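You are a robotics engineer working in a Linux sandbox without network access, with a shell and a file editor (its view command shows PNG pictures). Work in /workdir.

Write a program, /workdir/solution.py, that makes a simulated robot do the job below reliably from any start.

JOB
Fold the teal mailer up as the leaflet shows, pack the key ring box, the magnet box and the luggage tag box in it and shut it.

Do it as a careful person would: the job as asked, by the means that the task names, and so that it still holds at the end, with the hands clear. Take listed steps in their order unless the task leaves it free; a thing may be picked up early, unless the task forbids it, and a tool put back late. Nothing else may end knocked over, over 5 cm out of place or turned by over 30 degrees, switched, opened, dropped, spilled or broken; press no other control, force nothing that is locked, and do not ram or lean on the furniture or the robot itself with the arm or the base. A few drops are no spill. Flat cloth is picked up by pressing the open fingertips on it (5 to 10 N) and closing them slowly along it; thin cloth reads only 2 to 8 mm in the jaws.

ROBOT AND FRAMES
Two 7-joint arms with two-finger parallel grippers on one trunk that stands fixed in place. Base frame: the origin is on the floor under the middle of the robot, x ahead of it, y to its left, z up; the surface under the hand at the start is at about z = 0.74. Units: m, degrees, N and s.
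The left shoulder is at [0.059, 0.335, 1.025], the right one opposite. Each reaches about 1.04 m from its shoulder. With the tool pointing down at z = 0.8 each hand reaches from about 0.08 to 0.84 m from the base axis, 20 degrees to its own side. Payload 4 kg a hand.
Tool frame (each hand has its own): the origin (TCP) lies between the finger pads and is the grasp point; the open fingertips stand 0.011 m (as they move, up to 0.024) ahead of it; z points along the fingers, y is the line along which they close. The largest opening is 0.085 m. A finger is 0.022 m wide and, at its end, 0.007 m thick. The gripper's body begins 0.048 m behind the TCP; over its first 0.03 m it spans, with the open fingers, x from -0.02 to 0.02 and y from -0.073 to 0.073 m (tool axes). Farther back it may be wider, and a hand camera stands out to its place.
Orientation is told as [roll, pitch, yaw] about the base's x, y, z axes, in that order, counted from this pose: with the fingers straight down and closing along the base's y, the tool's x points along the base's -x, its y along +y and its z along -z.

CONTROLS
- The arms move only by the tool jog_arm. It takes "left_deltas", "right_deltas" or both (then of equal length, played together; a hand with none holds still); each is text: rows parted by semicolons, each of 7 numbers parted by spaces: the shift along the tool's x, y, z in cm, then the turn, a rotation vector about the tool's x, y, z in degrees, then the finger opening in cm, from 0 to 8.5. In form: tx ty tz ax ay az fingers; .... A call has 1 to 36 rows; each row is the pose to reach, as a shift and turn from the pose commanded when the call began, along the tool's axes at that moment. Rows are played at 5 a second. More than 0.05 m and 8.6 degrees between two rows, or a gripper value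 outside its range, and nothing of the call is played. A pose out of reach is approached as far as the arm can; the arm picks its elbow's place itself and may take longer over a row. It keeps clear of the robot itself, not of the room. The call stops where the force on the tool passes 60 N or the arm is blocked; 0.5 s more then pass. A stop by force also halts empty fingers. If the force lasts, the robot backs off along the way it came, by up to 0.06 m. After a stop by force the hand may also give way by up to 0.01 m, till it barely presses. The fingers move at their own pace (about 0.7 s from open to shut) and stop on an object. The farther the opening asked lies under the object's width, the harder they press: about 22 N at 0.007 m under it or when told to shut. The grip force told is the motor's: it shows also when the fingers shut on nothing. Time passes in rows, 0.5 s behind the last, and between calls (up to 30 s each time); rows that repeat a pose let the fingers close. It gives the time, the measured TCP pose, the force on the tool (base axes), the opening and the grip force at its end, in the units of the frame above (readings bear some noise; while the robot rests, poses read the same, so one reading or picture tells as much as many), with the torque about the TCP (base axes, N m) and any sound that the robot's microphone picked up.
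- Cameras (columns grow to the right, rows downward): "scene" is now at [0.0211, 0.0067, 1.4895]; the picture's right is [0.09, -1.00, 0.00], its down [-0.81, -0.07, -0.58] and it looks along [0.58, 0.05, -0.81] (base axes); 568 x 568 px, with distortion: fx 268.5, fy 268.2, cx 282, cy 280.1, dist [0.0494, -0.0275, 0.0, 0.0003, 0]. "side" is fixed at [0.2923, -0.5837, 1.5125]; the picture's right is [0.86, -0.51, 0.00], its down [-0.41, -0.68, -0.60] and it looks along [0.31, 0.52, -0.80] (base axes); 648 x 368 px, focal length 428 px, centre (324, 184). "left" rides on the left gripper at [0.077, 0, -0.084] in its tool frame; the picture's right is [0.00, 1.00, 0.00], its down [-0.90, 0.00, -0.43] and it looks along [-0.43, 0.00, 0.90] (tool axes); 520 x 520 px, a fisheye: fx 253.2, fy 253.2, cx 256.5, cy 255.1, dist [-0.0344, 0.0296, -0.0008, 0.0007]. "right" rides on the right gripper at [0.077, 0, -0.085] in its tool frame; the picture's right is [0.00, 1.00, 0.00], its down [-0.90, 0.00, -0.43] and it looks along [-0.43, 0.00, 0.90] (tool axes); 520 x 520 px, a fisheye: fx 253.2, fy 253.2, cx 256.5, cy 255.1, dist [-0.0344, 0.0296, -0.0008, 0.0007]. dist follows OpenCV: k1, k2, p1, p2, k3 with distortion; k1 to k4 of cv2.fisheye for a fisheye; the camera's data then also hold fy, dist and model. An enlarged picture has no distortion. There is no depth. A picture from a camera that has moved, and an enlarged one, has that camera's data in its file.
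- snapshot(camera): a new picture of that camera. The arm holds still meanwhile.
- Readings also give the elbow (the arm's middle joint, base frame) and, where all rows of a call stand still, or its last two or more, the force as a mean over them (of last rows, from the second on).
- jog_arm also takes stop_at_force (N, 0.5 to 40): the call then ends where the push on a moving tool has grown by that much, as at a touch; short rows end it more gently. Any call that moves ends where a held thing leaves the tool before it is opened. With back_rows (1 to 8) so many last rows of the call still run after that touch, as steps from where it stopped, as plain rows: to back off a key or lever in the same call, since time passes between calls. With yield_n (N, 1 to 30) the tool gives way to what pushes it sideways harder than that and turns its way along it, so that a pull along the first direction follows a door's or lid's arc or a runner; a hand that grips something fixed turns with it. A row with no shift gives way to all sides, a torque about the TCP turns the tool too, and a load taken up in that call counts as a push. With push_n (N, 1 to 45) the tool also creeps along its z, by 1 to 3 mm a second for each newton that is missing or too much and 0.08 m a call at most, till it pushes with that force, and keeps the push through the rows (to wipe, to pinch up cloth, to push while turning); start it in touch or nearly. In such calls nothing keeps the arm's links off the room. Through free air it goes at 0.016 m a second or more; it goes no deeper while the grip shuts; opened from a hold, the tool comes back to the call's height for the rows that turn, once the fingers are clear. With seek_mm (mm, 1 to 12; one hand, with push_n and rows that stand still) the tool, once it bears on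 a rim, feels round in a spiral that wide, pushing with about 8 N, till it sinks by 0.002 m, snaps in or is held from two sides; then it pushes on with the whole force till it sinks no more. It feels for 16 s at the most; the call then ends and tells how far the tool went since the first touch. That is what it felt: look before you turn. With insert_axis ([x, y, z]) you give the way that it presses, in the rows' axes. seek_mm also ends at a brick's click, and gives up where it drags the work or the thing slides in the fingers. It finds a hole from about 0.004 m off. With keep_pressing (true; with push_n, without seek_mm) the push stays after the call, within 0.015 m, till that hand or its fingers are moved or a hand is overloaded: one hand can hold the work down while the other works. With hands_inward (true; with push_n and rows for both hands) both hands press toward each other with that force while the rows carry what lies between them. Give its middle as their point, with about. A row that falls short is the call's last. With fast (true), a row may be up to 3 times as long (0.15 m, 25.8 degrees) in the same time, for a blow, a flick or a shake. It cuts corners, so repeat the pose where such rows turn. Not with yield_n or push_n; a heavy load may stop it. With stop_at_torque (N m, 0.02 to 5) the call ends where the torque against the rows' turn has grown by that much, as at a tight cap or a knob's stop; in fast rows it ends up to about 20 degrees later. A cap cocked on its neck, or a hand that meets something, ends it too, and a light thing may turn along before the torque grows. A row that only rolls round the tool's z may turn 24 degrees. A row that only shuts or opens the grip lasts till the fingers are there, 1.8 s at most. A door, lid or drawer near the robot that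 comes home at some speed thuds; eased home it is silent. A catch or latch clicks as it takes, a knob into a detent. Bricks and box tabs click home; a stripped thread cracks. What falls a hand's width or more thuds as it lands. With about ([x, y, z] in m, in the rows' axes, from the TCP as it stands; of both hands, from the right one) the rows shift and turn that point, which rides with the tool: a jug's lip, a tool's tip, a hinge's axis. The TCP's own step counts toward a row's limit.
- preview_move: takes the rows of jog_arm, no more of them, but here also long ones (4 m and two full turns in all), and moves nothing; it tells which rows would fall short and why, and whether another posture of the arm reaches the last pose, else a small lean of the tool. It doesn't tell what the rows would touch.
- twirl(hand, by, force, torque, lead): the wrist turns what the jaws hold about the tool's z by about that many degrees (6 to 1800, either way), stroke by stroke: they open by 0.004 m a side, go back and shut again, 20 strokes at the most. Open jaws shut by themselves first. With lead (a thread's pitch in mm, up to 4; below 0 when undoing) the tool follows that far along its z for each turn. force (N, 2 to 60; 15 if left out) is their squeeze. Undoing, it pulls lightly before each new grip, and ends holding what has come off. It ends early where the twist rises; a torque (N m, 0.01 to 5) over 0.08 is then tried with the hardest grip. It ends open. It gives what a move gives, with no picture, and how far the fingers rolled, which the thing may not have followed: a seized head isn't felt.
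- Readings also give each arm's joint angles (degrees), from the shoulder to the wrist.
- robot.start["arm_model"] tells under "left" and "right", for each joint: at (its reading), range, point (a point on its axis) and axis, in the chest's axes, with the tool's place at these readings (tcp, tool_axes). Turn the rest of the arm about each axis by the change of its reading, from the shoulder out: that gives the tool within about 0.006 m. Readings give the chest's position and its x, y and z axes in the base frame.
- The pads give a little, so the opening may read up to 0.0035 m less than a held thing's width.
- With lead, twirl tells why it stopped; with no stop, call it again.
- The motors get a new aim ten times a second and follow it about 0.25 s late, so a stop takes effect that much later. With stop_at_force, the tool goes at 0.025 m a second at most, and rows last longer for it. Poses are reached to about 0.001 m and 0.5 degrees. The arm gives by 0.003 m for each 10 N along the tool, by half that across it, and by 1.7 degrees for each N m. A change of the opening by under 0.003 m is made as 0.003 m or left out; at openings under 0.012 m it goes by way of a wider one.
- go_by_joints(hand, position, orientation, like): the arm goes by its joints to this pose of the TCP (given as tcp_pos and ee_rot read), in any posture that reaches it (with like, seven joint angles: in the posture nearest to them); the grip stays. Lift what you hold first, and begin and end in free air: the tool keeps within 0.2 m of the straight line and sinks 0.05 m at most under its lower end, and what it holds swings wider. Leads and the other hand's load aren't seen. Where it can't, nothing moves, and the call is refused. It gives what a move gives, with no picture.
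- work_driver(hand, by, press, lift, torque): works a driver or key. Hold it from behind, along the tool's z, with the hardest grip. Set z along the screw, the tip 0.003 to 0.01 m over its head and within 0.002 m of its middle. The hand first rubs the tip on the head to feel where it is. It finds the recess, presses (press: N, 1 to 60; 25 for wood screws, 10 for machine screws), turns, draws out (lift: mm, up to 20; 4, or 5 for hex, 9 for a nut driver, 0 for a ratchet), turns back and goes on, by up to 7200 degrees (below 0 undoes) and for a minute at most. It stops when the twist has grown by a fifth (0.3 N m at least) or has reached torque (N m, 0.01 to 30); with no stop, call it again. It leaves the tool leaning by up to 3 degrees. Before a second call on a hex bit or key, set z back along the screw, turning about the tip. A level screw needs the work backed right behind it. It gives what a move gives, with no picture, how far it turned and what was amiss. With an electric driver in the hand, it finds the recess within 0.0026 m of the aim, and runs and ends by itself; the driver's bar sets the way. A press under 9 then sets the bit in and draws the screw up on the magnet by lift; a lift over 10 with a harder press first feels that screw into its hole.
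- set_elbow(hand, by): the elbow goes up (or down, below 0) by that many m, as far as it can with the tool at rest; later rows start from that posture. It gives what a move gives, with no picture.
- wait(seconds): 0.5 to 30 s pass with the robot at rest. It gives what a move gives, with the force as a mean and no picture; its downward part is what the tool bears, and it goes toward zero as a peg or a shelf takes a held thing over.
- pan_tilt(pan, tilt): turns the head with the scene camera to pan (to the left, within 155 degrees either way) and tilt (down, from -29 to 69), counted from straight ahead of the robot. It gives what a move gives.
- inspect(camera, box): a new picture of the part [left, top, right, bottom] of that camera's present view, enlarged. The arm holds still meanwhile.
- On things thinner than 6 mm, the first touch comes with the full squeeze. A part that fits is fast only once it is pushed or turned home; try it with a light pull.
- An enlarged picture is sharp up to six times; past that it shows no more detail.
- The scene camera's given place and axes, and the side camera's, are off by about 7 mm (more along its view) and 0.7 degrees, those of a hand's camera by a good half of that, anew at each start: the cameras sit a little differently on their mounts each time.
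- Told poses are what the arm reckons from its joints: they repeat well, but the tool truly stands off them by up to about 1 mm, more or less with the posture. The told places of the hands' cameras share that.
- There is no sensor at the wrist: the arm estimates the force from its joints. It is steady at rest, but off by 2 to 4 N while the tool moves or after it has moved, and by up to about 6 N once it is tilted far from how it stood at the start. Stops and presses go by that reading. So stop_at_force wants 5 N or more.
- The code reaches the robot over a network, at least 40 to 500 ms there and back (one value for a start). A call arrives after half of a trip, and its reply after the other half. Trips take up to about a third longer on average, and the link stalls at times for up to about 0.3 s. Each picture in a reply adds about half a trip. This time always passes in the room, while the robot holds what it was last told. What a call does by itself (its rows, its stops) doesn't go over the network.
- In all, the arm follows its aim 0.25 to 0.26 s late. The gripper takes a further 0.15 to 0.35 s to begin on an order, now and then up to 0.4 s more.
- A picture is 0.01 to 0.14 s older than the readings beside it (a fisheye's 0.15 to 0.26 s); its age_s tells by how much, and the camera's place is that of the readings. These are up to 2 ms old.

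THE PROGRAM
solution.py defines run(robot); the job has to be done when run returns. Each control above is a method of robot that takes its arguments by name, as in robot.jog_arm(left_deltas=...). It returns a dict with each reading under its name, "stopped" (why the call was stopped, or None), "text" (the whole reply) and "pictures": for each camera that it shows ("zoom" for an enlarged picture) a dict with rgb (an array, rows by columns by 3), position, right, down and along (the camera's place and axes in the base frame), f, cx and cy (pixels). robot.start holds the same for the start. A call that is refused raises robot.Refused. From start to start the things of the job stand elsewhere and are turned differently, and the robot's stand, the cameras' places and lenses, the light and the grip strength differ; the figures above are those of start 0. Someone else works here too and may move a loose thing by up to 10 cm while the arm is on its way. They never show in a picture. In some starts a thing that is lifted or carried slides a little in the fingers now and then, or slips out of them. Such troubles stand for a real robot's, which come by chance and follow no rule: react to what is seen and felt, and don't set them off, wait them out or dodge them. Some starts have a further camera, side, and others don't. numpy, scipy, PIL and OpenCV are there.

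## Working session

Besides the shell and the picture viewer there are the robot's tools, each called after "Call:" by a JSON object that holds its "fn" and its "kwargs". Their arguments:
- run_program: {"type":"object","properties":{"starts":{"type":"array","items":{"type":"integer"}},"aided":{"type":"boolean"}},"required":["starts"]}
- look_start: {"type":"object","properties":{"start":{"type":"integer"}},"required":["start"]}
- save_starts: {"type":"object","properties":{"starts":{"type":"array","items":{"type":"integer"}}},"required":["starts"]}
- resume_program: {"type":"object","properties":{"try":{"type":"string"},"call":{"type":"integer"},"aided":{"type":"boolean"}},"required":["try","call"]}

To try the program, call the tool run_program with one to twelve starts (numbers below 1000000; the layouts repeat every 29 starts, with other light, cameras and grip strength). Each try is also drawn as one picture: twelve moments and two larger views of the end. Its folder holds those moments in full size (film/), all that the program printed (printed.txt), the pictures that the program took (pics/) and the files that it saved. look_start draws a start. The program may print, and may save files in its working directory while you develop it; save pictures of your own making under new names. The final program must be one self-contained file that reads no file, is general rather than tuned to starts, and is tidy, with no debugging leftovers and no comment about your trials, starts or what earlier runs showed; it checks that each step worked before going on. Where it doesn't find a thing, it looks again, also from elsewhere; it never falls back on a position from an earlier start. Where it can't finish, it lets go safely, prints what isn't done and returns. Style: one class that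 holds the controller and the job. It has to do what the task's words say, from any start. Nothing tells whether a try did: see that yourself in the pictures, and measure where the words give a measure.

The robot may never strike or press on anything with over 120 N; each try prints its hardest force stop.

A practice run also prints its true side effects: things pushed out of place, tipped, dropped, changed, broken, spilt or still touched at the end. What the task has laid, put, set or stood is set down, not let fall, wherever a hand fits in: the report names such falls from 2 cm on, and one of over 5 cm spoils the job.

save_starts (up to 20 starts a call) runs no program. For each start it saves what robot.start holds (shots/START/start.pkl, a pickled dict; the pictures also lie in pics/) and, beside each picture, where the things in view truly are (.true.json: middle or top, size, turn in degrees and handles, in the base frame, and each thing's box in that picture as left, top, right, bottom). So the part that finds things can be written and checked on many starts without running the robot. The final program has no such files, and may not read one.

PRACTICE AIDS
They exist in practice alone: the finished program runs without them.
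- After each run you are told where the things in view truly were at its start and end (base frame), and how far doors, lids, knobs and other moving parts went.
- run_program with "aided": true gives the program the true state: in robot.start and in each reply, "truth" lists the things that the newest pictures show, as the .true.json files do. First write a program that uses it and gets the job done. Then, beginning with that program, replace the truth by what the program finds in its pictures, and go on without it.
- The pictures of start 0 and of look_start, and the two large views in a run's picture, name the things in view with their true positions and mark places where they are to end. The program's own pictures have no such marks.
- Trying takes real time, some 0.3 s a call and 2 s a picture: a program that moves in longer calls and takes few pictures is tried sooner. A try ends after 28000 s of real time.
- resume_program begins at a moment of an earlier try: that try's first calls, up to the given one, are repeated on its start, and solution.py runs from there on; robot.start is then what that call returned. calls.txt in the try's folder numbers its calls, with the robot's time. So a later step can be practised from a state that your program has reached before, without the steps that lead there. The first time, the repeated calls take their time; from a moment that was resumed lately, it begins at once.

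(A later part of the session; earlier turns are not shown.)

```bash
cd /workdir; cat src/7_finish.py; cat dev/aid.py mk.py lg.sh sh.sh
```

```text
    # ------------------------------------------------------------------ packing

    def lies_inside(self, hand, name):
        """Whether the hand's camera sees the box on the pile in the mailer, clear of the wings' and the flap's way."""
        self.move(hand, self.pose(hand, (150, -40, 170), 230, opening=85), self.pose(hand, (0, 10, 150), 270, (0, -10), 85))
        self.call('wait', seconds=0.5)
        seen = self.spot_box(self.snapshot(hand), name, self.place[0] + np.arange(-75.0, 75, 1.5),
                             self.place[1] + np.arange(-140.0, 140, 1.5), 3 + BOX_HEIGHT * (len(self.packed) + 1))
        self.move(hand, self.pose(hand, (190, -40, 170), 230, opening=85))
        self.go_home(hand)
        if seen is None:
            return False
        corners = np.array([(-1, -1, 0), (-1, 1, 0), (1, -1, 0), (1, 1, 0)]) * [*BOXES[name], 0] / 2
        x, y, _ = self.local(corners @ turn(z=seen[2]).T + [*seen[:2], TABLE]).T
        self.note('corners', x.min(), x.max(), y.min(), y.max())
        return np.abs(x).max() < 84 and -46 < y.min() and y.max() < 54

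    def pack(self, name):
        """Carries a box into the mailer and sets it down on the floor or on the box before it."""
        self.move_tray()
        if name in self.handled and self.lies_inside('right', name):
            self.packed.append(name)
            return
        grip = self.pick(name, PACKING_LEANS)
        self.handled.add(name)
        hand, width, level = grip.hand, BOXES[name][0], 3 + BOX_HEIGHT * len(self.packed)

        def over(x, y, height):
            return self.carried(self.point(SIDE[hand] * x, y, 0), height, self.place[2] + 270)

        self.move(hand, self.carried(self.boxes[name], 25, grip.camera),
                  self.carried(self.boxes[name], 30, 110 * SIDE[hand]), over(210, -20, 30), step=30)
        self.check_grip()
        self.look()
        self.call('wait', seconds=0.5)
        place, axes, _ = self.measured(hand)
        grasp = place + axes @ self.tips(width) + (BOX_HEIGHT - grip.height) * UP
        turned = turn(z=self.place[2] + self.boxes[name][2] - grip.camera - 90)
        top, turned, match = self.fit_box(self.snapshot(hand), name, grasp, turned, (1, 5, 3, 4, 0.5, 1))
        slid = (top - grasp) @ self.axes if match > 0.6 else np.zeros(3)
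        self.note('in hand', name, slid, match, np.degrees(np.arccos(turned[2, 2])))
        y = 2 - slid[1]
        self.move(hand, over(170, y, 80), over(0, y, 80), over(0, y, 70), step=30)
        self.check_grip()
        self.touch(hand, over(0, y, level - 8), 7)
        if self.tips_now(hand)[2] > level + grip.height + 8:
            raise self.Trouble(f'the {name} caught on something')
        self.jaws(hand, width + 14)
        self.carrying = None
        self.rise(hand, 140 - level)
        if not self.lies_inside(hand, name):
            raise self.Trouble(f'the {name} does not lie in the mailer as it should')
        self.packed.append(name)

    # ------------------------------------------------------------------ shutting

    def hold_wall(self):
        if not self.pressing['left']:
            self.move_tray()
            self.move('left', self.pose('left', (170, 0, 150), 180, (35, 0), 60))
        self.hold('left', lambda z: self.pose('left', (99.7 + 0.6 * max(z - 75, 0), 0, z), 180, (35, 0), 60, (5, 0, 0)),
                  25, top=62, hover=120)

    def fold_wing(self, hand):
        other, crease = OTHER[hand], f'{hand} wing'

        def holding(z, opening):
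            return self.pose(other, (40 + 0.21 * (z - 160), 55.5, z), 180, (12, 0), opening)

        def pose(angle):
            spot = np.array([87 + 34 * cos(angle), 54 - 34 * sin(angle), 116])
            return self.against(hand, spot, np.array([sin(angle), cos(angle), 0]), WING_POSTURES, angle)

        def sweep(angle, seconds):
            rows = [pose(a) for a in np.linspace(-24, angle, 31)]
            self.move(other, self.pose(other, (190, 20, 270), 200, (12, 0), 50), holding(255, 50), holding(160, 50))
            self.move(other, *[holding(160, 0)] * 6)
            self.move(hand, (rows[0][0] + self.axes @ [90 * SIDE[hand], 0, 40], *rows[0][1:]), rows[0])
            self.move(hand, *rows, step=8)
            self.call('wait', seconds=seconds)
            self.move(hand, *rows[:14:-1], self.pose(hand, (220, -40, 150), 240, (20, 0)), step=12)
            self.go_home(hand)
            self.move(other, *[holding(160, 40)] * 3, holding(255, 40), self.pose(other, (190, 20, 270), 200, (12, 0), 40))
            self.go_home(other)

        self.move_tray()
        self.look({'lid': (-20, 20), crease: (-6, 110)})
        if self.folds[crease] < 83:
            self.overfold(crease, sweep, 155, 165, 83, 88)

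    def on_flap(self, lid, flap, opening=0, depth=20):
        """The right hand's pose that grips the flap from its free edge, at these angles of lid and flap."""
        spot = (20, 51.5 - 99.8 * sin(lid) - depth * sin(lid + flap), 64.6 + 99.8 * cos(lid) + depth * cos(lid + flap))
        return self.tips_at(spot, turn(x=lid + flap) @ self.upright(180), opening)

    def astride(self, lid, flap, lean=None):
        """The right hand's pose with one open finger on the flap's back and the other on the lid."""
        corner = np.array([51.5 - 99.8 * sin(lid), 64.6 + 99.8 * cos(lid)])
        along, off_flap = np.array([-sin(lid + flap), cos(lid + flap)]), np.array([cos(lid + flap), sin(lid + flap)])
        for lean in np.arange(-30, 80, 0.25) if lean is None else [lean]:
            across, up = np.array([cos(lean), sin(lean)]), np.array([-sin(lean), cos(lean)])
            thickness = -min(0, -6.3 * across @ off_flap, (7 * up - 13 * across) @ off_flap)
            tip = corner + 32 * along + (1.5 + thickness) * off_flap
            if (tip + 45 * across - corner) @ [cos(lid), sin(lid)] >= 1.5:
                break
        return self.pose('right', (25, *tip), 180, (0, -lean), 45, (0, -22.5, 0))

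    def on_lid(self, lid, back, lean=0):
        length = 99.8 - back
        spot = (25, 51.5 - length * sin(lid) + 1.5 * cos(lid), 64.6 + length * cos(lid) + 1.5 * sin(lid))
        return self.pose('right', spot, 180, (0, -lean), 45, (0, 22.5, 0))

    def fold_flap(self):
        self.hold_wall()
        self.look({'lid': (-30, 20), 'flap': (-6, 110)})
        self.move('right', self.pose('right', (190, 20, 280), 180, (10, 0), 45), self.on_flap(0, 0, 45, 80),
                  self.on_flap(0, 0, 45))
        self.move('right', *[self.on_flap(0, 0)] * 6)
        self.move('right', *[self.on_flap(*key) for key in self.blend([(0, 0), (-25, 70), (-45, 135)], 29)])
        self.call('wait', seconds=6)
        self.move('right', *[self.on_flap(*key) for key in self.blend([(-45, 135), (-15, 80)], 15)])
        self.move('right', *[self.on_flap(-15, 80, 40)] * 4, self.on_flap(-15, 80, 40, 68),
                  self.pose('right', (20, -5, 230), 180, (0, -45), 45), self.pose('right', (200, -20, 260), 180, (0, 0), 45))
        self.go_home('right')
        self.folds.update(lid=-16.0, flap=78.0)
        self.look({'lid': (-40, 20), 'flap': (30, 110)})
        self.check_fold('flap', 55)

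    def shut_lid(self):
        self.hold_wall()
        self.move('right', self.pose('right', (200, 20, 260), 180, (0, 0), 45),
                  self.pose('right', (25, 50, 230), 180, (0, -20), 45))
        self.move('right', *[self.astride(*key) for key in self.blend([(-18, 50, 15), (-8, 85, 20), (15, 105, 15)], 13)],
                  self.astride(25, 111, 10))
        self.move('right', *[self.astride(*key) for key in self.blend([(35, 116), (55, 116), (68, 110)], 17)], step=12)
        self.move('right', self.on_lid(70, 35, 5), self.on_lid(74, 20), self.on_lid(80, 18), self.on_lid(85, 18), step=6)
        self.touch('right', self.on_lid(100, 18))
        self.press('right', 12, [self.aim['right']] * 8)
        self.go_home('right')
        self.go_home('left')
        self.folds.update(lid=90.0, flap=90.0)
        self.loose = []
        self.move('right', self.pose('right', (220, 0, 50), 180, (45, 0)))
        self.call('wait', seconds=3)
        self.look()
        view = self.snapshot('right')
        self.go_home('right')
        self.fit([view], reaches=(4, 2))
        self.scan(view, 'lid', np.arange(93, 20, -3))
        self.scan(view, 'flap', np.arange(90, -10, -6))
        self.note('shut', self.folds['lid'], self.folds['flap'], self.agreement(view))
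        self.check_fold('lid', 83)
        self.check_fold('flap', 70)

    # ------------------------------------------------------------------ the job

    def note(self, *what):
        pass

    def insist(self, what, step, *arguments):
        """Runs a step, and again from free air if it does not work; tells whether it is done."""
        for attempt in range(4):
            try:
                if attempt:
                    self.let_go()
                step(*arguments)
                return True
            except self.Trouble as trouble:
                self.note('TROUBLE', trouble)
                print(f'While trying to {what}: {trouble}.')
        return False

    def steps(self):
        yield 'survey the table', self.survey
        for name in BOXES:
            yield f'find the {name}', self.find_box, name
        for name in BOXES:
            yield f'set the {name} aside', self.park, name
        yield 'slide the blank into reach', self.slide_blank
        yield 'crease the back wall', self.crease_back
        yield 'crease the front wall', self.crease_front
        yield 'stand the back wall up', self.stand_wall, 'back wall', self.sweep_back_wall
        yield 'stand the front wall up', self.stand_wall, 'front wall', self.sweep_front_wall
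        yield 'move the mailer out', self.move_tray, 12
        for hand in ('right', 'left'):
            for end in ('back', 'front'):
                yield f'fold the {hand} {end} ear in', self.fold_ear, hand, end
        for hand in ('left', 'right'):
            yield f'raise the {hand} side wall', self.crease_side, hand
        yield 'square the walls', self.square_walls
        for hand in ('right', 'left'):
            yield f'roll the {hand} side wall in', self.roll_side, hand
        for name in BOXES:
            yield f'pack the {name}', self.pack, name
        for hand in ('right', 'left'):
            yield f'fold the {hand} wing in', self.fold_wing, hand
        yield 'fold the flap', self.fold_flap
        yield 'shut the lid', self.shut_lid

    def run(self):
        steps = list(self.steps())
        for index, step in enumerate(steps):
            if not self.insist(*step):
                self.insist('let go', self.let_go)
                print('Not done: ' + ', '.join(what for what, *_ in steps[index:]) + '.')
                return
        print('The mailer is folded, packed and shut.')


def run(robot):
    MailerJob(robot).run()


import pickle as _pk, time as _time, traceback as _tb, base64 as _b64
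np.set_printoptions(suppress=True, linewidth=250, precision=1)
KEEP = ('mounts', 'whites', 'prints', 'place', 'boxes', 'packed', 'loose', 'handled', 'carrying', 'clicked', 'pressing', 'folds', 'aim', 'edge', 'far', 'left_edge', 'grip', 'rolled', 'stiff')
def short(n): return ''.join(w[0] for w in n.split())
class Counter:
    def __init__(s, robot, job): s.r = robot; s.job = job; s.start = robot.start; s.Refused = robot.Refused
    def __getattr__(s, k):
        def f(**a):
            j = s.job; j.n += 1; r = getattr(s.r, k)(**a)
            if r.get('truth'):
                for t in r['truth']: j.T[t['name'].replace('teal mailer ', '').replace('tuck ', '').replace('lid wing', 'wing')] = dict(t, n=j.n)
            if r.get('pictures'): j.pic = (r['pictures'], a.get('camera'))
            if k == 'set_elbow': j.log('   %d elbow %s -> %s %s' % (j.n, np.array(j.reading['left_elbow']) * 1000, np.array(r['left_elbow']) * 1000, r['stopped'] or ''), j.local(j.pose_of(r, 'left')) - j.local(j.pose_of(j.reading, 'left')))
            if 'left_elbow' in r and k in ('jog_arm', 'go_by_joints'):
                j.elbow = max(j.elbow, r['left_elbow'][1])
                for h in HANDS:
                    if h + '_deltas' in a or a.get('hand') == h:
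                        j.log('   %d %s %s tip %s F %s w %.1f q %s %s %s' % (j.n, k[:3], h, j.local(j.pose_of(r, h)), np.array(r[h + '_wrist_force']), r[h + '_opening'] * 1000, np.round(r[h + '_joint angles']).astype(int), (r['stopped'] or '')[:70], r.get('heard') or ''))
                if 'out of reach' in r['text']: j.log('!! REACH', [l for l in r['text'].split('\n') if 'out of reach' in l][0][:220])
                if r.get('heard') and 'click' not in r['heard']: j.log('!! HEARD', r['heard'])
            return r
        return f
class Dev(MailerJob):
    def __init__(s, robot):
        s.T = {}; s.n = 0; s.elbow = 0; s.k = 0; s.f = open('log.txt', 'w'); s.views = []
        super().__init__(Counter(robot, s))
    def pose_of(s, r, h):
        R = Rotation.from_euler('xyz', r[h + '_ee_rot'], degrees=True).as_matrix() @ FINGERS_DOWN
        return 1000 * np.array(r[h + '_tcp_pos']) + R @ s.tips(min(85, 1000 * r[h + '_opening']))
    def log(s, *a): print(*a, file=s.f, flush=True)
    def note(s, *a): s.log('!! TROUBLE', s.n, s.what, '|', a[1]) if a[0] == 'TROUBLE' else s.log(' note', *a)
    def state(s): 
        d = {k: getattr(s, k) for k in KEEP if hasattr(s, k)}
        d['carrying'] = None
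        if s.overview: d['overview'] = {k: v for k, v in s.overview.items() if np.size(v) < 20}
        return d
    def prepare(s, picture, camera):
        v = super().prepare(picture, camera); s.k += 1
        _pk.dump(dict(pic=dict(picture, rgb=cv2.imencode('.png', picture['rgb'])[1]), camera=camera, state=s.state(), T=s.T, step=getattr(s, 'what', ''), scans=getattr(s, 'scans', None),
                      reading={k: v for k, v in s.reading.items() if k.startswith(HANDS)}), open('view_%04d.pkl' % s.n, 'wb'))
        return v
    chunk = 0
    def play(s, hand, rows, **o):
        if not s.chunk or o: return super().play(hand, rows, **o)
        for k in range(0, len(rows), s.chunk):
            super().play(hand, rows[k:k + s.chunk]); s.tell(hand)
    def tell(s, hand):
        s.log(' @', s.n, hand[0], s.tips_now(hand).round(), 'F', np.array(s.reading['left_wrist_force']).round(), np.array(s.reading['right_wrist_force']).round(), s.true_place().round(), ' '.join('%s=%.0f' % (short(k), t['now']) for k, t in sorted(s.T.items()) if 'now' in t and abs(t['now']) > 1.4 and t['n'] == s.n))
    def true_place(s):
        m = s.T['teal mailer']; yaw = m['yaw']; c = np.array(m['centre'][:2]) * 1000
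        if all(k in s.T and s.T[k]['n'] == m['n'] for k in ('left outer wall', 'right outer wall')):
            d = np.array(s.T['right outer wall']['pivot']) - s.T['left outer wall']['pivot']; yaw = yaw + wrap(np.degrees(np.arctan2(d[1], d[0])) - yaw) / 2
        return np.r_[c, SQUARE + wrap(yaw - SQUARE)]
    def true_folds(s): return {k: t['now'] for k, t in s.T.items() if 'now' in t}
    def angles(s): return ' '.join('%s=%.0f' % (short(k), v) for k, v in sorted(s.true_folds().items()) if abs(v) > 1.4)
    def agreement(s, view): s.q = super().agreement(view); return s.q
    def look(s, scans=None):
        s.scans = scans or {}; before = s.place.copy(); fail = None; n0 = s.n
        try: moved = super().look(scans)
        except s.Trouble as e: fail = e
        s.scans = None
        if 'teal mailer' not in s.T:
            if fail: raise fail
            return moved
        tp, tf = s.true_place(), s.true_folds(); e = s.place - tp; e[2] = wrap(e[2])
        errs = {c: (round(s.folds[c]), round(tf[c])) for c in s.loose if c in tf and s.T[c]['n'] == s.n}
        if 'back wall' in errs and s.T['teal mailer']['tilt'] > 8: tf['back wall'] *= -1; errs['back wall'] = (errs['back wall'][0], round(tf['back wall'])); tp[:2] -= 51.5 * (1 - cos(tf['back wall'])) * s.axes[:2, 1]; e = s.place - tp
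        errs = {c: v for c, v in errs.items() if c in (scans or {}) or abs(v[0] - v[1]) > 4}
        calibrated = s.mounts['scene'].any()
        bad = fail or (calibrated and (np.linalg.norm(e[:2]) > 3.5 or abs(e[2]) > 1.5)) or any(abs(a - b) > 6 for c, (a, b) in errs.items() if c in (scans or {}))
        s.log('!! VISION' if bad else ' look', s.n, 'x%d' % (s.n - n0), tp, 'err', e, 'q %.2f' % s.q, {short(c): v for c, v in errs.items()}, 'tilt', s.T['teal mailer']['tilt'], '|', s.angles())
        if bad and TRUST:
            s.place = tp; s.folds.update({c: tf[c] for c in errs})
            return np.linalg.norm((tp - before)[:2]) + 2 * abs(wrap(tp[2] - before[2]))
        if fail: raise fail
        return moved
    def spot_box(s, view, name, *a, **k):
        b = super().spot_box(view, name, *a, **k)
        if name in s.T:
            t = s.T[name]; tp = np.r_[np.array(t['centre'][:2]) * 1000, t['yaw']]
            s.log(' box' if b is not None and np.linalg.norm((b - tp)[:2]) < 5 else '!! BOX', s.n, short(name), view['camera'], tp, 'z', t['centre'][2], 'tilt', t['tilt'], 'err', None if b is None else wrap(b - tp), 'm %.2f' % getattr(s, 'last_match', 0))
        return b
    def inside(s):
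        tp = s.true_place()
        return {short(n): np.r_[(turn(z=-tp[2]) @ (np.array(s.T[n]['centre']) * 1000 - [*tp[:2], TABLE])), wrap(s.T[n]['yaw'] - tp[2], 180), s.T[n]['tilt']].round().astype(int).tolist() for n in BOXES if n in s.T}
    def run(s):
        steps = list(s.steps()); first = 0
        if STATE:
            st = _pk.loads(_b64.b64decode(STATE)); first, s.n = st.pop('index'), st.pop('n'); s.__dict__.update(st)
            s.packed = list(s.packed)
            s.overview['teal'] = np.zeros((568, 568))
        t0 = _time.time()
        for index, step in list(enumerate(steps))[first:]:
            s.what = step[0]
            if STOP and s.what.startswith(STOP): break
            _pk.dump(dict(s.state(), index=index, n=s.n), open('state_%02d.pkl' % index, 'wb')); s.log('== %d %s (call %d)' % (index, s.what, s.n)); s.elbow = 0
            try:
                if not s.insist(*step): s.log('!! GAVE UP', s.what); print('gave up', index); s.insist('let go', s.let_go); break
            except Exception: s.log('!! CRASH', _tb.format_exc()); print(_tb.format_exc().strip().split('\n')[-1][:200]); break
            if index == 0: s.log(' table', s.edge, s.far, s.left_edge, s.mounts)
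            if 1000 * s.elbow > s.left_edge - 95: s.log('!! ELBOW', s.elbow, 'wall', s.left_edge)
            if 'box' in s.what and s.packed and s.T: s.log(' inside', s.inside())
        if s.T: s.log('END', s.angles(), s.inside(), 'sim %.0f s' % s.reading['t'], 'real %.0f' % (_time.time() - t0), 'calls', s.n)
def run(robot):
    Dev(robot).run()
import sys,glob,base64,pickle
src=''.join(open(f).read() for f in sorted(glob.glob('/workdir/src/[0-9]_*.py')))
a=dict(x.split('=') for x in sys.argv[1:] if '=' in x)
if 'final' not in sys.argv:
    st=None
    if 'run' in a:
        raw=open(sorted(glob.glob('/workdir/runs/%s*'%a['run']))[0]+'/state_%02d.pkl'%int(a['step']),'rb').read(); st=base64.b64encode(raw).decode(); print('resume call',pickle.loads(raw)['n'])
    src+='\nTRUST=%s\nSTOP=%r\nSTATE=%r\n'%(a.get('trust','1'),a.get('stop'),st)+open('/workdir/dev/aid.py').read()
    if 'extra' in a: src+=open(a['extra']).read()
compile(src,'solution.py','exec'); open('/workdir/solution.py','w').write(src)
#!/bin/bash
# lg.sh RUN : flagged lines and the end
for r in "$@"; do for d in /workdir/runs/${r}_*; do echo "## $(basename $d)"; grep "^!!\|^END" $d/log.txt | cut -c1-${W:-230}; done; done
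#!/bin/bash
# sh.sh RUN FROMSTEP : log from a step on, compact
sed -n "/^== $2 /,\$p" /workdir/runs/$1*/log.txt | grep -v "^!! CRASH\|^  File\|^    [a-zA-Z^~ ]*[a-zA-Z^~]" | sed 's/stopped in row/stop/; s/(\(left\|right\) hand): the force on the tool changed by as.*//' | cut -c1-${W:-200}
```

```bash
cd /workdir; ls runs | tail -15; ./sh.sh 052_start8 25 | head -120
```

```text
051_start3
051_start4
051_start5
051_start7
051_start9
052_start11
052_start12
052_start13
052_start14
052_start15
052_start4
052_start5
052_start7
052_start8
052_start9
== 25 fold the right wing in (call 407)
 look 408 x1 [492. -48. -89.] err [-0.9  0.6 -0.5] q 0.97 {} tilt 0 | bw=90 fw=89 lbe=89 lfe=89 liw=86 low=90 lwt=94 rbe=89 rfe=89 riw=85 row=90 rwt=95
 look 409 x1 [492. -48. -89.] err [ 0.9  0.5 -0.6] q 0.97 {'l': (1, 0), 'rw': (-1, 0)} tilt 0 | bw=90 fw=89 lbe=89 lfe=89 liw=86 low=90 lwt=94 rbe=89 rfe=89 riw=85 row=90 rwt=95
   410 jog left tip [-157.    27.7  266.7] F [-0.8 -0.6 -1.2] w 50.0 q [  1  28 -28  78   2  72  79]  
   411 jog left tip [-39.2  53.4 160. ] F [-0.1 -1.1 -0.7] w 50.0 q [ 17  42 -22  73   5  61  54]  
   412 jog left tip [-38.4  53.5 160.1] F [-0.4 -0.9 -1.1] w 2.7 q [ 17  42 -22  73   5  61  54]  
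   413 jog right tip [111.2  81.6 115.2] F [ 0.7 -0.1 -1.8] w 0.0 q [-22  50 -49  86  18  53 156]  
   414 jog right tip [ 61.7  26.9 116.2] F [-1.9 -0.9 -0.9] w 0.0 q [  0  32 -33 108  30  30 130]  
   416 jog right tip [219.2 -39.7 150.1] F [-0.7  0.8 -1.5] w 0.0 q [-42  32 -50 107   5  50 144]  
   417 jog right tip [220.1 -39.7 237.2] F [ 0.   0.7 -0.6] w 0.0 q [-46  25 -54  99   0  64 145]  
   418 go_ right tip [ 291.2 -145.8  316.4] F [-0.5  0.1 -1.3] w 0.0 q [-33  -2 -30 102  -1  80  94]  
   419 jog left tip [-122.6   36.1  261.6] F [-0.4 -0.8 -1.3] w 40.1 q [  6  30 -27  74   3  72  70]  
   420 jog left tip [-188.1   19.4  269.1] F [ 0.1 -2.  -1.5] w 40.1 q [ -5  26 -30  81   2  72  87]  
   421 go_ left tip [-388.5 -140.7  317.2] F [ 0.5 -1.6  0.7] w 40.1 q [-24  -2 -21 102  -1  80  94]  
 look 422 x1 [495. -49. -90.] err [-0.9  0.8 -0.3] q 0.97 {'rw': (92, 91)} tilt 0 | bw=90 fw=89 lbe=89 lfe=89 liw=86 low=90 lwt=94 rbe=89 rfe=89 riw=85 row=90 rwt=94 rw=91
== 26 fold the left wing in (call 422)
 look 423 x1 [495. -49. -90.] err [0.6 0.9 0. ] q 0.95 {} tilt 0 | bw=90 fw=89 lbe=89 lfe=89 liw=86 low=90 lwt=94 rbe=89 rfe=89 riw=85 row=90 rwt=94 rw=91
 look 424 x1 [495. -49. -90.] err [-0.8  0.9 -0.2] q 0.98 {'l': (0, 0), 'lw': (-1, 0)} tilt 0 | bw=90 fw=89 lbe=89 lfe=89 liw=86 low=90 lwt=94 rbe=89 rfe=89 riw=85 row=90 rwt=94 rw=91
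   425 jog right tip [ 39.8  56.2 160. ] F [0.5 0.2 0.5] w 50.0 q [  3  38 -28  82   6  58  62]  
   426 jog right tip [ 39.9  56.1 159.9] F [-2.1 -0.8  0.9] w 2.7 q [  3  38 -28  82   6  59  62]  
   427 jog left tip [-262.3    7.6  207.8] F [ 0.  -1.4  0.6] w 0.0 q [-20  24 -33  97  -2  56 140]  
   428 jog left tip [-112.    81.2  115.7] F [-1.  -2.4 -0.9] w 0.0 q [ -5  47 -38  82   8  50 155]  
   429 jog left tip [-124.6   57.4  116. ] F [ 2.8 -2.2 -0.5] w 0.0 q [ -7  43 -38  91   8  43 154]  
   430 jog left tip [-114.6   29.1  116.1] F [ 1.6 -0.6 -0.4] w 0.0 q [ -3  36 -35 102  11  32 148]  
   431 jog left tip [-87.1  17.1 115.6] F [-0.9  0.3 -0.7] w 0.0 q [ 12  33 -24 103  15  30 137]  
   432 jog left tip [-62.8  27.2 116.1] F [ 0.6  0.5 -0.7] w 0.0 q [ 22  34 -18  99  20  33 129]  
   434 jog left tip [-85.7  17.1 115.1] F [-0.1 -0.8 -0.5] w 0.0 q [ 12  33 -24 103  16  30 136]  
   435 jog left tip [-114.    28.5  115. ] F [-0.8 -0.8 -0.4] w 0.0 q [ -2  36 -34 102  10  31 148]  
   436 jog left tip [-190.8  -21.9  140.1] F [-1.3 -1.7 -0.5] w 0.0 q [-14  30 -35 107  -2  41 144]  
   437 jog left tip [-219.2  -40.6  149.9] F [-1.6 -1.1  0. ] w 0.0 q [-19  28 -36 108  -6  45 142]  
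   438 jog left tip [-220.5  -40.2  236.8] F [ 0.1 -0.8 -0.4] w 0.0 q [-22  20 -38  99  -8  60 141]  
   439 go_ left tip [-387.3 -145.3  315.7] F [ 0.9  0.1 -0.2] w 0.0 q [-27  -2 -23 102  -1  80  94]  
   440 jog right tip [189.9  20.8 269.6] F [ 0.3  0.5 -0.6] w 40.1 q [-21  25 -35  84   2  73  97]  
   441 go_ right tip [ 291.5 -143.3  317.4] F [-0.9  0.  -1.1] w 40.1 q [-28  -2 -24 102  -1  80  94]  
 look 442 x1 [499. -49. -90.] err [-1.5  1.3 -0.5] q 0.96 {'lw': (90, 88)} tilt 0 | bw=90 fw=90 lbe=89 lfe=89 liw=86 low=90 lwt=94 lw=88 rbe=90 rfe=89 riw=85 row=90 rwt=94 rw=91
== 27 fold the flap (call 442)
 look 443 x1 [499. -49. -90.] err [-0.9  1.2 -0.6] q 0.97 {} tilt 0 | bw=90 fw=90 lbe=89 lfe=89 liw=86 low=90 lwt=94 lw=88 rbe=90 rfe=89 riw=85 row=90 rwt=94 rw=91
   444 jog left tip [-171.1    1.3  149.9] F [ 0.3 -1.6 -0.9] w 60.5 q [-19  36 -33 102 -23  44 100]  
   445 jog left tip [-133.1    1.7  117.5] F [-0.5 -1.8 -0.8] w 60.5 q [-14  40 -33 104 -24  36  98]  
 look 446 x1 [499. -49. -90.] err [-1.5  1.2 -0.5] q 0.97 {} tilt 0 | bw=90 fw=90 lbe=89 lfe=89 liw=86 low=90 lwt=94 lw=88 rbe=90 rfe=89 riw=85 row=90 rwt=94 rw=91
   447 jog left tip [-105.4    2.    68.1] F [-0.1 -1.1  0.7] w 60.5 q [-10  46 -32 105 -25  28 100]  
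   448 jog left tip [-106.2    2.4   59.3] F [-1.4  0.4  1.4] w 60.5 q [-10  48 -32 105 -25  27 101] stop 8 
   449 jog left tip [-106.6    2.2   45.6] F [-0.4  0.3 -1.9] w 61.2 q [-10  50 -32 106 -25  25 102]  
 look 450 x1 [499. -50. -91.] err [-1.2  0.2  0.3] q 0.96 {} tilt 0 | bw=90 fw=90 lbe=89 lfe=89 liw=86 low=90 lwt=94 lw=88 rbe=90 rfe=89 riw=85 row=90 rwt=94 rw=91
 look 451 x1 [499. -50. -91.] err [-1.1  0.2  0.2] q 0.97 {'l': (-2, 0), 'f': (4, 0)} tilt 0 | bw=90 fw=90 lbe=89 lfe=89 liw=86 low=90 lwt=94 lw=88 rbe=90 rfe=89 riw=85 row=90 rwt=94 rw=91
   452 jog right tip [ 19.2  50.7 183.6] F [-0.8 -0.9 -1.6] w 44.9 q [ 16  40 -23  71  15  72  50]  
   453 jog right tip [ 19.5  50.7 183.4] F [-0.4 -1.5 -0.9] w 2.7 q [ 16  40 -23  71  15  72  50]  
   454 jog right tip [ 17.5  97.6 157.2] F [-12.8   1.3  41. ] w 3.1 q [  65   64   16  125  125   81 -106]  
   456 jog right tip [ 19.   58.  168.9] F [-1.9  0.8 -0.9] w 2.7 q [ 63  38  13 130 122  51 -84]  
   457 jog right tip [199.8 -20.7 260.3] F [-1.2 -0.8 -1.2] w 44.9 q [ -3  18 -18  90   6  72  73]  
   458 go_ right tip [ 291.4 -144.1  317.9] F [-0.3 -0.1 -0.4] w 44.9 q [-16  -2 -13 102  -1  80  93]  
 look 459 x1 [530. -52. -91.] err [-0.1  1.  -0. ] q 0.97 {'l': (18, 18), 'f': (49, 50)} tilt 0 | bw=89 f=50 fw=91 lbe=89 lfe=90 liw=86 low=90 lwt=93 lw=88 l=18 rbe=90 rfe=89 riw=85 row=90 rwt=94 rw=9
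!! TROUBLE 459 fold the flap | the flap stands at only 49 degrees
   460 jog left tip [-148.5  -32.2   73.8] F [-0.3 -1.6  0.8] w 60.9 q [-16  46 -33 106 -23  30 103]  
   461 jog left tip [-148.3  -31.7  229.7] F [-0.6 -1.5 -0.3] w 60.5 q [-16  29 -32  96 -24  54  92]  
   462 go_ left tip [-387.4 -186.3  320.5] F [-0.8 -0.9 -0.1] w 60.9 q [-26  -2 -23 102  -1  80  93]  
 look 463 x1 [530. -52. -91.] err [0.4 1.  0. ] q 0.96 {} tilt 0 | bw=89 f=50 fw=91 lbe=89 lfe=90 liw=86 low=90 lwt=93 lw=88 l=18 rbe=89 rfe=90 riw=85 row=90 rwt=94 rw=91
   464 jog right tip [ 25.7 -52.4 110.8] F [-0.6  0.   0.4] w 44.9 q [ 19  36 -19  92  14  54  46]  
 look 467 x3 [565. -15. -89.] err [ 0.7 -0.3 -0.1] q 0.82 {'l': (22, 28), 'f': (46, 68)} tilt 0 | bw=89 f=68 fw=91 lbe=89 lfe=90 liw=86 low=90 lwt=93 lw=88 l=28 rbe=89 rfe=90 riw=85 row=90 rwt=94 rw=9
   468 jog right tip [ 58.3 -89.4 237.5] F [ 0.  -1.6 -0.8] w 44.9 q [ 18  28 -22  80  11  74  49]  
   469 go_ right tip [ 321.5 -220.6  317.3] F [ 1.3  0.4 -1.5] w 44.9 q [-16  -2 -13 103   0  80  93]  
 look 470 x1 [565. -15. -89.] err [ 0.2  0.5 -0.5] q 0.82 {'f': (47, 54)} tilt 0 | bw=89 f=54 fw=91 lbe=89 lfe=90 liw=86 low=90 lwt=93 lw=88 l=25 rbe=89 rfe=90 riw=85 row=90 rwt=94 rw=91
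   471 jog right tip [ 25.1 -52.  111.2] F [-0.4  1.5 -0.7] w 44.9 q [ 22  42 -18  81  14  59  47]  
 look 474 x3 [592.  49. -92.] err [ 0.9  0.3 -0.3] q 0.78 {'f': (40, 62)} tilt 0 | bw=90 f=62 fw=91 lbe=89 lfe=90 liw=86 low=90 lwt=93 lw=88 l=30 rbe=90 rfe=90 riw=85 row=90 rwt=94 rw=91
   475 jog right tip [ 91.7 -76.1 238.1] F [-0.2 -1.3 -1.1] w 44.9 q [ 22  35 -20  68  12  78  50]  
   476 go_ right tip [ 399.1 -227.   318.2] F [-0.8  0.3 -1.4] w 44.9 q [-17  -2 -14 102  -1  80  93]  
 look 477 x1 [592.  49. -92.] err [ 0.7 -0.7 -0.4] q 0.90 {} tilt 0 | bw=90 f=54 fw=91 lbe=89 lfe=90 liw=86 low=90 lwt=93 lw=88 l=25 rbe=90 rfe=90 riw=85 row=90 rwt=94 rw=91
   478 jog right tip [ 25.6 -52.6 109.1] F [-0.6 -0.2 -0.1] w 44.9 q [ 28  49 -19  66  16  67  41]  
 look 481 x3 [621. 112. -97.] err [ 0.8 -0.1  0. ] q 0.75 {'l': (25, 30), 'lw': (81, 88), 'f': (68, 61)} tilt 0 | bw=90 f=61 fw=91 lbe=89 lfe=90 liw=86 low=90 lwt=93 lw=88 l=30 rbe=90 rfe=90 riw=85 ro
   482 jog right tip [ 95.8 -70.9 236.3] F [-0.3  0.  -1.4] w 44.9 q [ 29  44 -20  52  14  86  44]  
   483 go_ right tip [ 482.  -215.2  317.4] F [ 0.2  1.  -1.4] w 44.9 q [-20  -2 -16 102  -1  80  94]  
 look 484 x1 [621. 112. -97.] err [ 0.7  0.4 -0.1] q 0.91 {} tilt 0 | bw=90 f=54 fw=91 lbe=89 lfe=90 liw=86 low=90 lwt=93 lw=88 l=25 rbe=90 rfe=90 riw=85 row=90 rwt=94 rw=91
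   485 jog right tip [ 25.5 -50.1 107.6] F [-2.6 -2.3 -0.3] w 44.9 q [ 32  60 -24  44  21  79  34]  
 look 488 x3 [ 655.  173. -101.] err [ 1.1 -0.4 -0.1] q 0.84 {'rw': (104, 91), 'f': (58, 64)} tilt 0 | bw=90 f=64 fw=91 lbe=89 lfe=90 liw=86 low=90 lwt=93 lw=88 l=32 rbe=90 rfe=90 riw=85 row=90 rwt=94
!! TROUBLE 488 fold the flap | the mailer does not follow the hand
   489 jog right tip [ 94.3 -69.7 175.4] F [-0.8  0.8 -0.8] w 44.9 q [ 34  58 -23  35  20  90  36]  
   490 jog right tip [ 94.2 -68.6 236.1] F [-0.2  0.  -0.7] w 44.9 q [ 36  59 -22  20  20 102  39]  
   491 go_ right tip [ 561.6 -201.9  318.5] F [ 0.8  0.  -0.4] w 44.9 q [-20  -2 -17 102  -1  80  93]  
 look 492 x1 [ 655.  173. -101.] err [ 0.9 -0.4 -0. ] q 0.95 {} tilt 0 | bw=90 f=54 fw=91 lbe=89 lfe=90 liw=86 low=90 lwt=93 lw=88 l=25 rbe=90 rfe=90 riw=85 row=90 rwt=94 rw=91
   493 jog right tip [ 34.  -54.8 114.6] F [-2.1 -1.  -0.1] w 44.9 q [ 41  77 -21   2  21 101  37]  
!! REACH right hand out of reach, approached as far as the arm can: row 16 (row 16: joint 4 at its end (1 is at the shoulder); short by 0.011 m and 0.0 degrees)
!! TROUBLE 493 fold the flap | the right hand fell short
   494 jog right tip [ 35.3 -54.8 127.3] F [ 0.3 -1.2 -1.4] w 44.9 q [ 42  76 -21   2  21 102  37]  
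!! REACH right hand out of reach, approached as far as the arm can: row 1 (row 1: joint 4 at its end (1 is at the shoulder); short by 0.022 m and 0.0 degrees)
   495 jog right tip [ 36.5 -55.9 140. ] F [-0.3  0.9 -0.4] w 44.9 q [ 42  75 -21   2  21 102  37]  
!! REACH right hand out of reach, approached as far as the arm can: row 1 (row 1: joint 4 at its end (1 is at the shoulder); short by 0.025 m and 0.0 degrees)
!! TROUBLE 495 fold the flap | the right hand fell short
!! GAVE UP fold the flap
   496 jog right tip [ 37.8 -57.  150.4] F [-1.   0.5 -1.6] w 44.9 q [ 42  74 -21   1  21 103  37]  
!! REACH right hand out of reach, approached as far as the arm can: row 1 (row 1: joint 4 at its end (1 is at the shoulder); short by 0.024 m and 0.0 degrees)
   497 jog right tip [ 38.7 -57.7 161.6] F [-1.7 -0.2 -2.2] w 44.9 q [ 41  73 -21   2  21 104  37]  
!! REACH right hand out of reach, approached as far as the arm can: row 1 (row 1: joint 4 at its end (1 is at the shoulder); short by 0.019 m and 0.0 degrees)
!! TROUBLE 497 fold the flap | the right hand fell short
   498 jog right tip [ 39.7 -58.2 172.2] F [ 0.1 -0.2 -1.7] w 44.9 q [ 42  72 -21   2  21 104  37]  
!! REACH right hand out of reach, approached as far as the arm can: row 1 (row 1: joint 4 at its end (1 is at the shoulder); short by 0.024 m and 0.0 degrees)
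   499 jog right tip [ 41.2 -59.7 182.9] F [-0.3 -0.6  0. ] w 44.9 q [ 42  72 -21   1  21 105  37]  
!! REACH right hand out of reach, approached as far as the arm can: row 1 (row 1: joint 4 at its end (1 is at the shoulder); short by 0.023 m and 0.0 degrees)
!! TROUBLE 499 fold the flap | the right hand fell short
   500 jog right tip [ 42.5 -60.7 194.7] F [-0.9  0.3 -1.5] w 44.9 q [ 42  70 -21   2  20 105  37]  
!! REACH right hand out of reach, approached as far as the arm can: row 1 (row 1: joint 4 at its end (1 is at the shoulder); short by 0.024 m and 0.0 degrees)
   501 jog right tip [ 44.  -61.9 204.2] F [ 0.  -0.3 -1.4] w 44.9 q [ 42  70 -20   1  20 106  37]  
!! REACH right hand out of reach, approached as far as the arm can: row 1 (row 1: joint 4 at its end (1 is at the shoulder); short by 0.012 m and 0.0 degrees)
!! TROUBLE 501 fold the flap | the right hand fell short
   502 jog right tip [ 45.5 -63.1 215.2] F [-0.2 -1.1 -1.3] w 44.9 q [ 42  69 -21   1  20 107  37]  
!! REACH right hand out of reach, approached as far as the arm can: row 1 (row 1: joint 4 at its end (1 is at the shoulder); short by 0.024 m and 0.0 degrees)
   503 jog right tip [ 46.8 -63.8 221.3] F [-1.6 -0.4 -1.3] w 44.9 q [ 41  67 -21   5  20 105  36]  
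!! REACH right hand out of reach, approached as far as the arm can: row 1 (row 1: joint 4 at its end (1 is at the shoulder); short by 0.016 m and 0.0 degrees)
!! TROUBLE 503 fold the flap | the right hand fell short
END bw=90 f=54 fw=91 lbe=89 lfe=90 liw=86 low=90 lwt=93 lw=88 l=25 rbe=90 rfe=90 riw=85 row=90 rwt=94 rw=91 {'krb': [26, -9, 11, 0, 0], 'mb': [31, 0, 27, 2, 0], 'ltb': [31, -2, 43, 2, 0]} sim 1052 s r
```

```bash
cd /workdir; for s in 4 5 7 11 12 14 15; do echo "# $s"; ./sh.sh 052_start$s 27 | sed '/^== 28/,$d' | grep -v "^ look" | cut -c1-130 | sed -n '3,20p' | grep -v "go_"; done
```

```text
# 4
   496 jog left tip [-129.9   -1.5  116.1] F [-0.7 -0.1 -0.8] w 60.0 q [-15  40 -33 106 -25  34  99]  
   498 jog left tip [-103.    -0.8   67.5] F [-1.1  1.1 -1.7] w 60.0 q [-10  46 -32 107 -28  27 102]  
   499 jog left tip [-103.3   -1.2   60.5] F [0.3 0.7 0.2] w 60.5 q [-10  47 -32 107 -28  26 102] stop 7 
   500 jog left tip [-103.3   -0.1   59.1] F [-3.3  3.2 23.4] w 62.1 q [-11  48 -33 107 -28  25 103]  
   503 jog right tip [ 18.7  50.5 184.5] F [-0.5  0.5  0.1] w 44.9 q [ 16  40 -23  71  15  72  51]  
   504 jog right tip [ 19.   50.7 183.9] F [ 0.2  1.  -0.7] w 3.2 q [ 16  40 -23  71  15  72  52]  
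   505 jog right tip [ 17.6 101.9 139.6] F [2.9 3.4 6.3] w 3.2 q [  65   69   16  124  125   84 -108]  
   507 jog right tip [ 18.   58.4 169.7] F [1.7 2.8 1.8] w 2.8 q [ 63  38  13 131 124  51 -84]  
   508 jog right tip [198.9 -20.4 259.7] F [-0.5  1.2 -0.4] w 44.9 q [  0  18 -15  90   5  73  75]  
# 5
   519 elbow [ 297.8  397.  1366. ] -> [ 294.1  368.9 1372. ]  [ 0.1 -0.1 -0.1]
   520 jog left tip [-130.3   -1.4  116.2] F [ 0.7  0.5 -0.9] w 60.8 q [ -4  38 -18 102 -36  43 110]  
   522 jog left tip [-104.    -1.3   68.4] F [-0.6  1.3 -1.4] w 60.8 q [ -2  44 -20 102 -38  35 112]  
   523 jog left tip [-103.6    0.    62.4] F [-1.8  0.4 -0.4] w 59.6 q [ -3  45 -21 103 -39  34 114] stop 8 
   524 jog left tip [-104.1    0.9   60.6] F [-2.8  3.8 25. ] w 61.6 q [ -3  46 -21 102 -39  34 114]  
   527 jog right tip [ 19.1  51.6 184.3] F [-1.2  0.8  3.7] w 44.8 q [ 16  40 -23  70  15  73  50]  
   528 jog right tip [ 19.1  51.8 184.6] F [-1.   0.1  2.9] w 3.2 q [ 16  40 -23  70  15  73  50]  
   529 jog right tip [ 17.5 102.3 138.5] F [ 1.5  5.2 10.8] w 3.2 q [  66   69   18  122  123   81 -107]  
   531 jog right tip [ 18.3  58.3 169.7] F [1.4 4.6 3.1] w 2.8 q [ 64  38  15 129 121  50 -82]  
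   532 jog right tip [198.4 -19.9 261.3] F [0.5 2.  1.5] w 44.8 q [ -3  18 -18  90   5  72  73]  
# 7
   531 jog left tip [-129.3    0.1  117.5] F [1.2 1.6 1.1] w 60.1 q [-13  40 -32 104 -26  36  99]  
   533 jog left tip [-102.7   -0.6   68.7] F [0.3 0.6 0.3] w 60.1 q [-10  47 -32 105 -26  28 100]  
   534 jog left tip [-102.8   -0.2   62.6] F [-0.5  0.9  1.4] w 60.1 q [-10  47 -33 105 -26  27 101] stop 7 
   535 jog left tip [-102.1    0.7   61.7] F [-2.3  3.7 24.5] w 64.0 q [-10  48 -33 105 -26  26 102]  
   538 jog right tip [ 19.3  51.  184.2] F [0.  1.8 0.3] w 44.9 q [ 16  40 -22  71  14  72  52]  
   539 jog right tip [ 19.7  50.8 184.4] F [0.6 1.1 0.1] w 2.9 q [ 16  39 -22  71  14  72  52]  
   540 jog right tip [ 18.3 102.  139. ] F [-0.1  0.4  4.6] w 2.9 q [  66   69   19  124  124   82 -109]  
   542 jog right tip [ 18.8  58.2 169.5] F [0.9 1.4 0.4] w 2.9 q [ 65  38  16 131 124  50 -86]  
   543 jog right tip [199.5 -20.8 260.2] F [0.4 1.1 0.1] w 44.9 q [  0  18 -13  90   4  72  75]  
# 11
   507 elbow [ 267.   386.9 1387. ] -> [ 263.   355.1 1392. ]  [0.  0.2 0. ]
   508 jog left tip [-130.3    0.7  116.8] F [-1.4  0.4  0.1] w 60.0 q [  0  34 -12 110 -46  40 117]  
   510 jog left tip [-102.9    1.    68.2] F [-1.9  2.   0.7] w 60.0 q [  1  41 -16 111 -51  31 122]  
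   511 jog left tip [-102.8    0.9   62.7] F [0.2 3.5 2.6] w 60.4 q [  0  41 -17 111 -51  30 123] stop 7 
   512 jog left tip [-102.7    1.9   61.5] F [-2.8  5.1 23.4] w 62.8 q [ -1  42 -18 111 -51  30 124]  
   515 jog right tip [ 19.2  51.  184. ] F [ 1.2 -1.4 -0.9] w 44.9 q [ 15  37 -25  76  16  70  49]  
   516 jog right tip [ 19.9  50.9 184.1] F [ 1.3 -1.4 -1.1] w 3.2 q [ 15  37 -25  77  16  70  49]  
   517 jog right tip [ 17.7 102.5 139.2] F [-0.1  1.7  7.2] w 3.2 q [  66   69   13  126  121   87 -108]  
   519 jog right tip [ 18.6  58.5 169.8] F [1.3 3.5 2.1] w 2.9 q [ 63  37   8 133 120  56 -83]  
   520 jog right tip [199.3 -19.9 258.7] F [ 0.9 -2.   1.2] w 44.9 q [ -2  15 -17  94   5  71  74]  
# 12
   515 jog left tip [-131.6    0.1  116.9] F [-0.6  0.7  0.5] w 60.3 q [-14  37 -33 110 -28  33 102]  
   517 jog left tip [-104.     0.    67.5] F [ 0.6  0.  -0.1] w 60.3 q [-10  45 -33 111 -28  24 102]  
   518 jog left tip [-104.2    0.6   60.4] F [0.5 1.7 1.6] w 60.3 q [-11  46 -34 111 -28  23 103] stop 8 
   519 jog left tip [-105.     1.5   58.4] F [-3.4  5.  23.7] w 63.2 q [-12  47 -35 111 -28  22 104]  
   522 jog right tip [ 19.3  50.7 184.3] F [0.6 0.2 1.7] w 44.7 q [ 14  37 -27  77  17  70  47]  
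   523 jog right tip [ 19.6  51.6 184.3] F [ 1.1 -0.2  1.5] w 2.9 q [ 14  37 -27  77  17  70  47]  
   524 jog right tip [ 18.1 102.5 139.6] F [0.4 0.8 8. ] w 2.9 q [  64   69   10  126  121   90 -107]  
   526 jog right tip [ 18.5  58.6 170.1] F [ 0.5 -0.3  4.3] w 2.9 q [ 60  37   3 133 118  59 -81]  
   527 jog right tip [199.7 -20.7 260.5] F [ 0.1 -1.3  0.1] w 44.7 q [ -7  15 -24  95   6  71  72]  
# 14
   512 jog left tip [-129.7   -0.3  117.4] F [-1.5 -1.4 -1.2] w 60.0 q [-13  39 -32 106 -26  36 100]  
   514 jog left tip [-102.8   -0.1   68.6] F [-0.7 -0.7 -0.2] w 60.0 q [-10  46 -33 107 -26  27 101]  
   515 jog left tip [-102.8   -0.3   62.7] F [-2.6  0.   1. ] w 60.0 q [-10  47 -33 107 -26  26 102] stop 6 
   516 jog left tip [-101.9    1.1   61.7] F [-4.1  1.2 25.3] w 62.4 q [-10  48 -34 107 -26  26 102]  
   519 jog right tip [ 19.6  51.3 184.4] F [1.1 0.2 1.3] w 44.8 q [ 14  38 -27  76  17  70  47]  
   520 jog right tip [ 19.8  51.1 184. ] F [0.3 0.4 0.2] w 2.8 q [ 14  38 -27  76  17  70  47]  
   521 jog right tip [ 17.7 102.2 138.9] F [2.3 4.1 8.7] w 2.8 q [  64   68   12  125  121   88 -107]  
   523 jog right tip [ 18.6  59.  169.4] F [2.  4.3 3.3] w 2.8 q [ 60  37   5 132 118  57 -80]  
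   524 jog right tip [199.6 -20.4 260.9] F [ 1.2  0.5 -1. ] w 44.8 q [ -7  16 -23  94   6  71  71]  
# 15
   473 jog left tip [-130.7    0.8  117.1] F [0.  4.6 1.4] w 60.8 q [-14  40 -33 104 -24  36  99]  
   475 jog left tip [-103.5    0.2   68.3] F [-0.1  4.1  1.4] w 60.8 q [-11  47 -33 105 -24  28 100]  
   476 jog left tip [-103.9    0.2   60.1] F [-1.4  3.7  1.8] w 60.8 q [-11  48 -33 106 -24  26 100] stop 8 
   477 jog left tip [-102.7    1.1   59.5] F [-4.2  7.  24. ] w 61.6 q [-12  49 -34 105 -24  26 101]  
   480 jog right tip [ 19.5  51.4 185. ] F [-0.2 -1.7  1.8] w 44.8 q [ 16  40 -23  70  15  73  51]  
   481 jog right tip [ 19.5  51.4 183.7] F [ 0.5 -1.7  1. ] w 2.7 q [ 16  40 -23  70  15  73  51]  
   482 jog right tip [ 18.4 102.3 139.3] F [ 0.9 -5.4  7.4] w 3.2 q [  65   69   17  123  125   83 -108]  
   484 jog right tip [ 18.7  58.5 169.7] F [ 0.2 -1.2  3. ] w 2.7 q [ 64  38  14 130 123  50 -84]  
   485 jog right tip [198.8 -21.1 260.3] F [-0.5 -1.   0.7] w 44.8 q [ -1  18 -16  90   5  73  74]  
```

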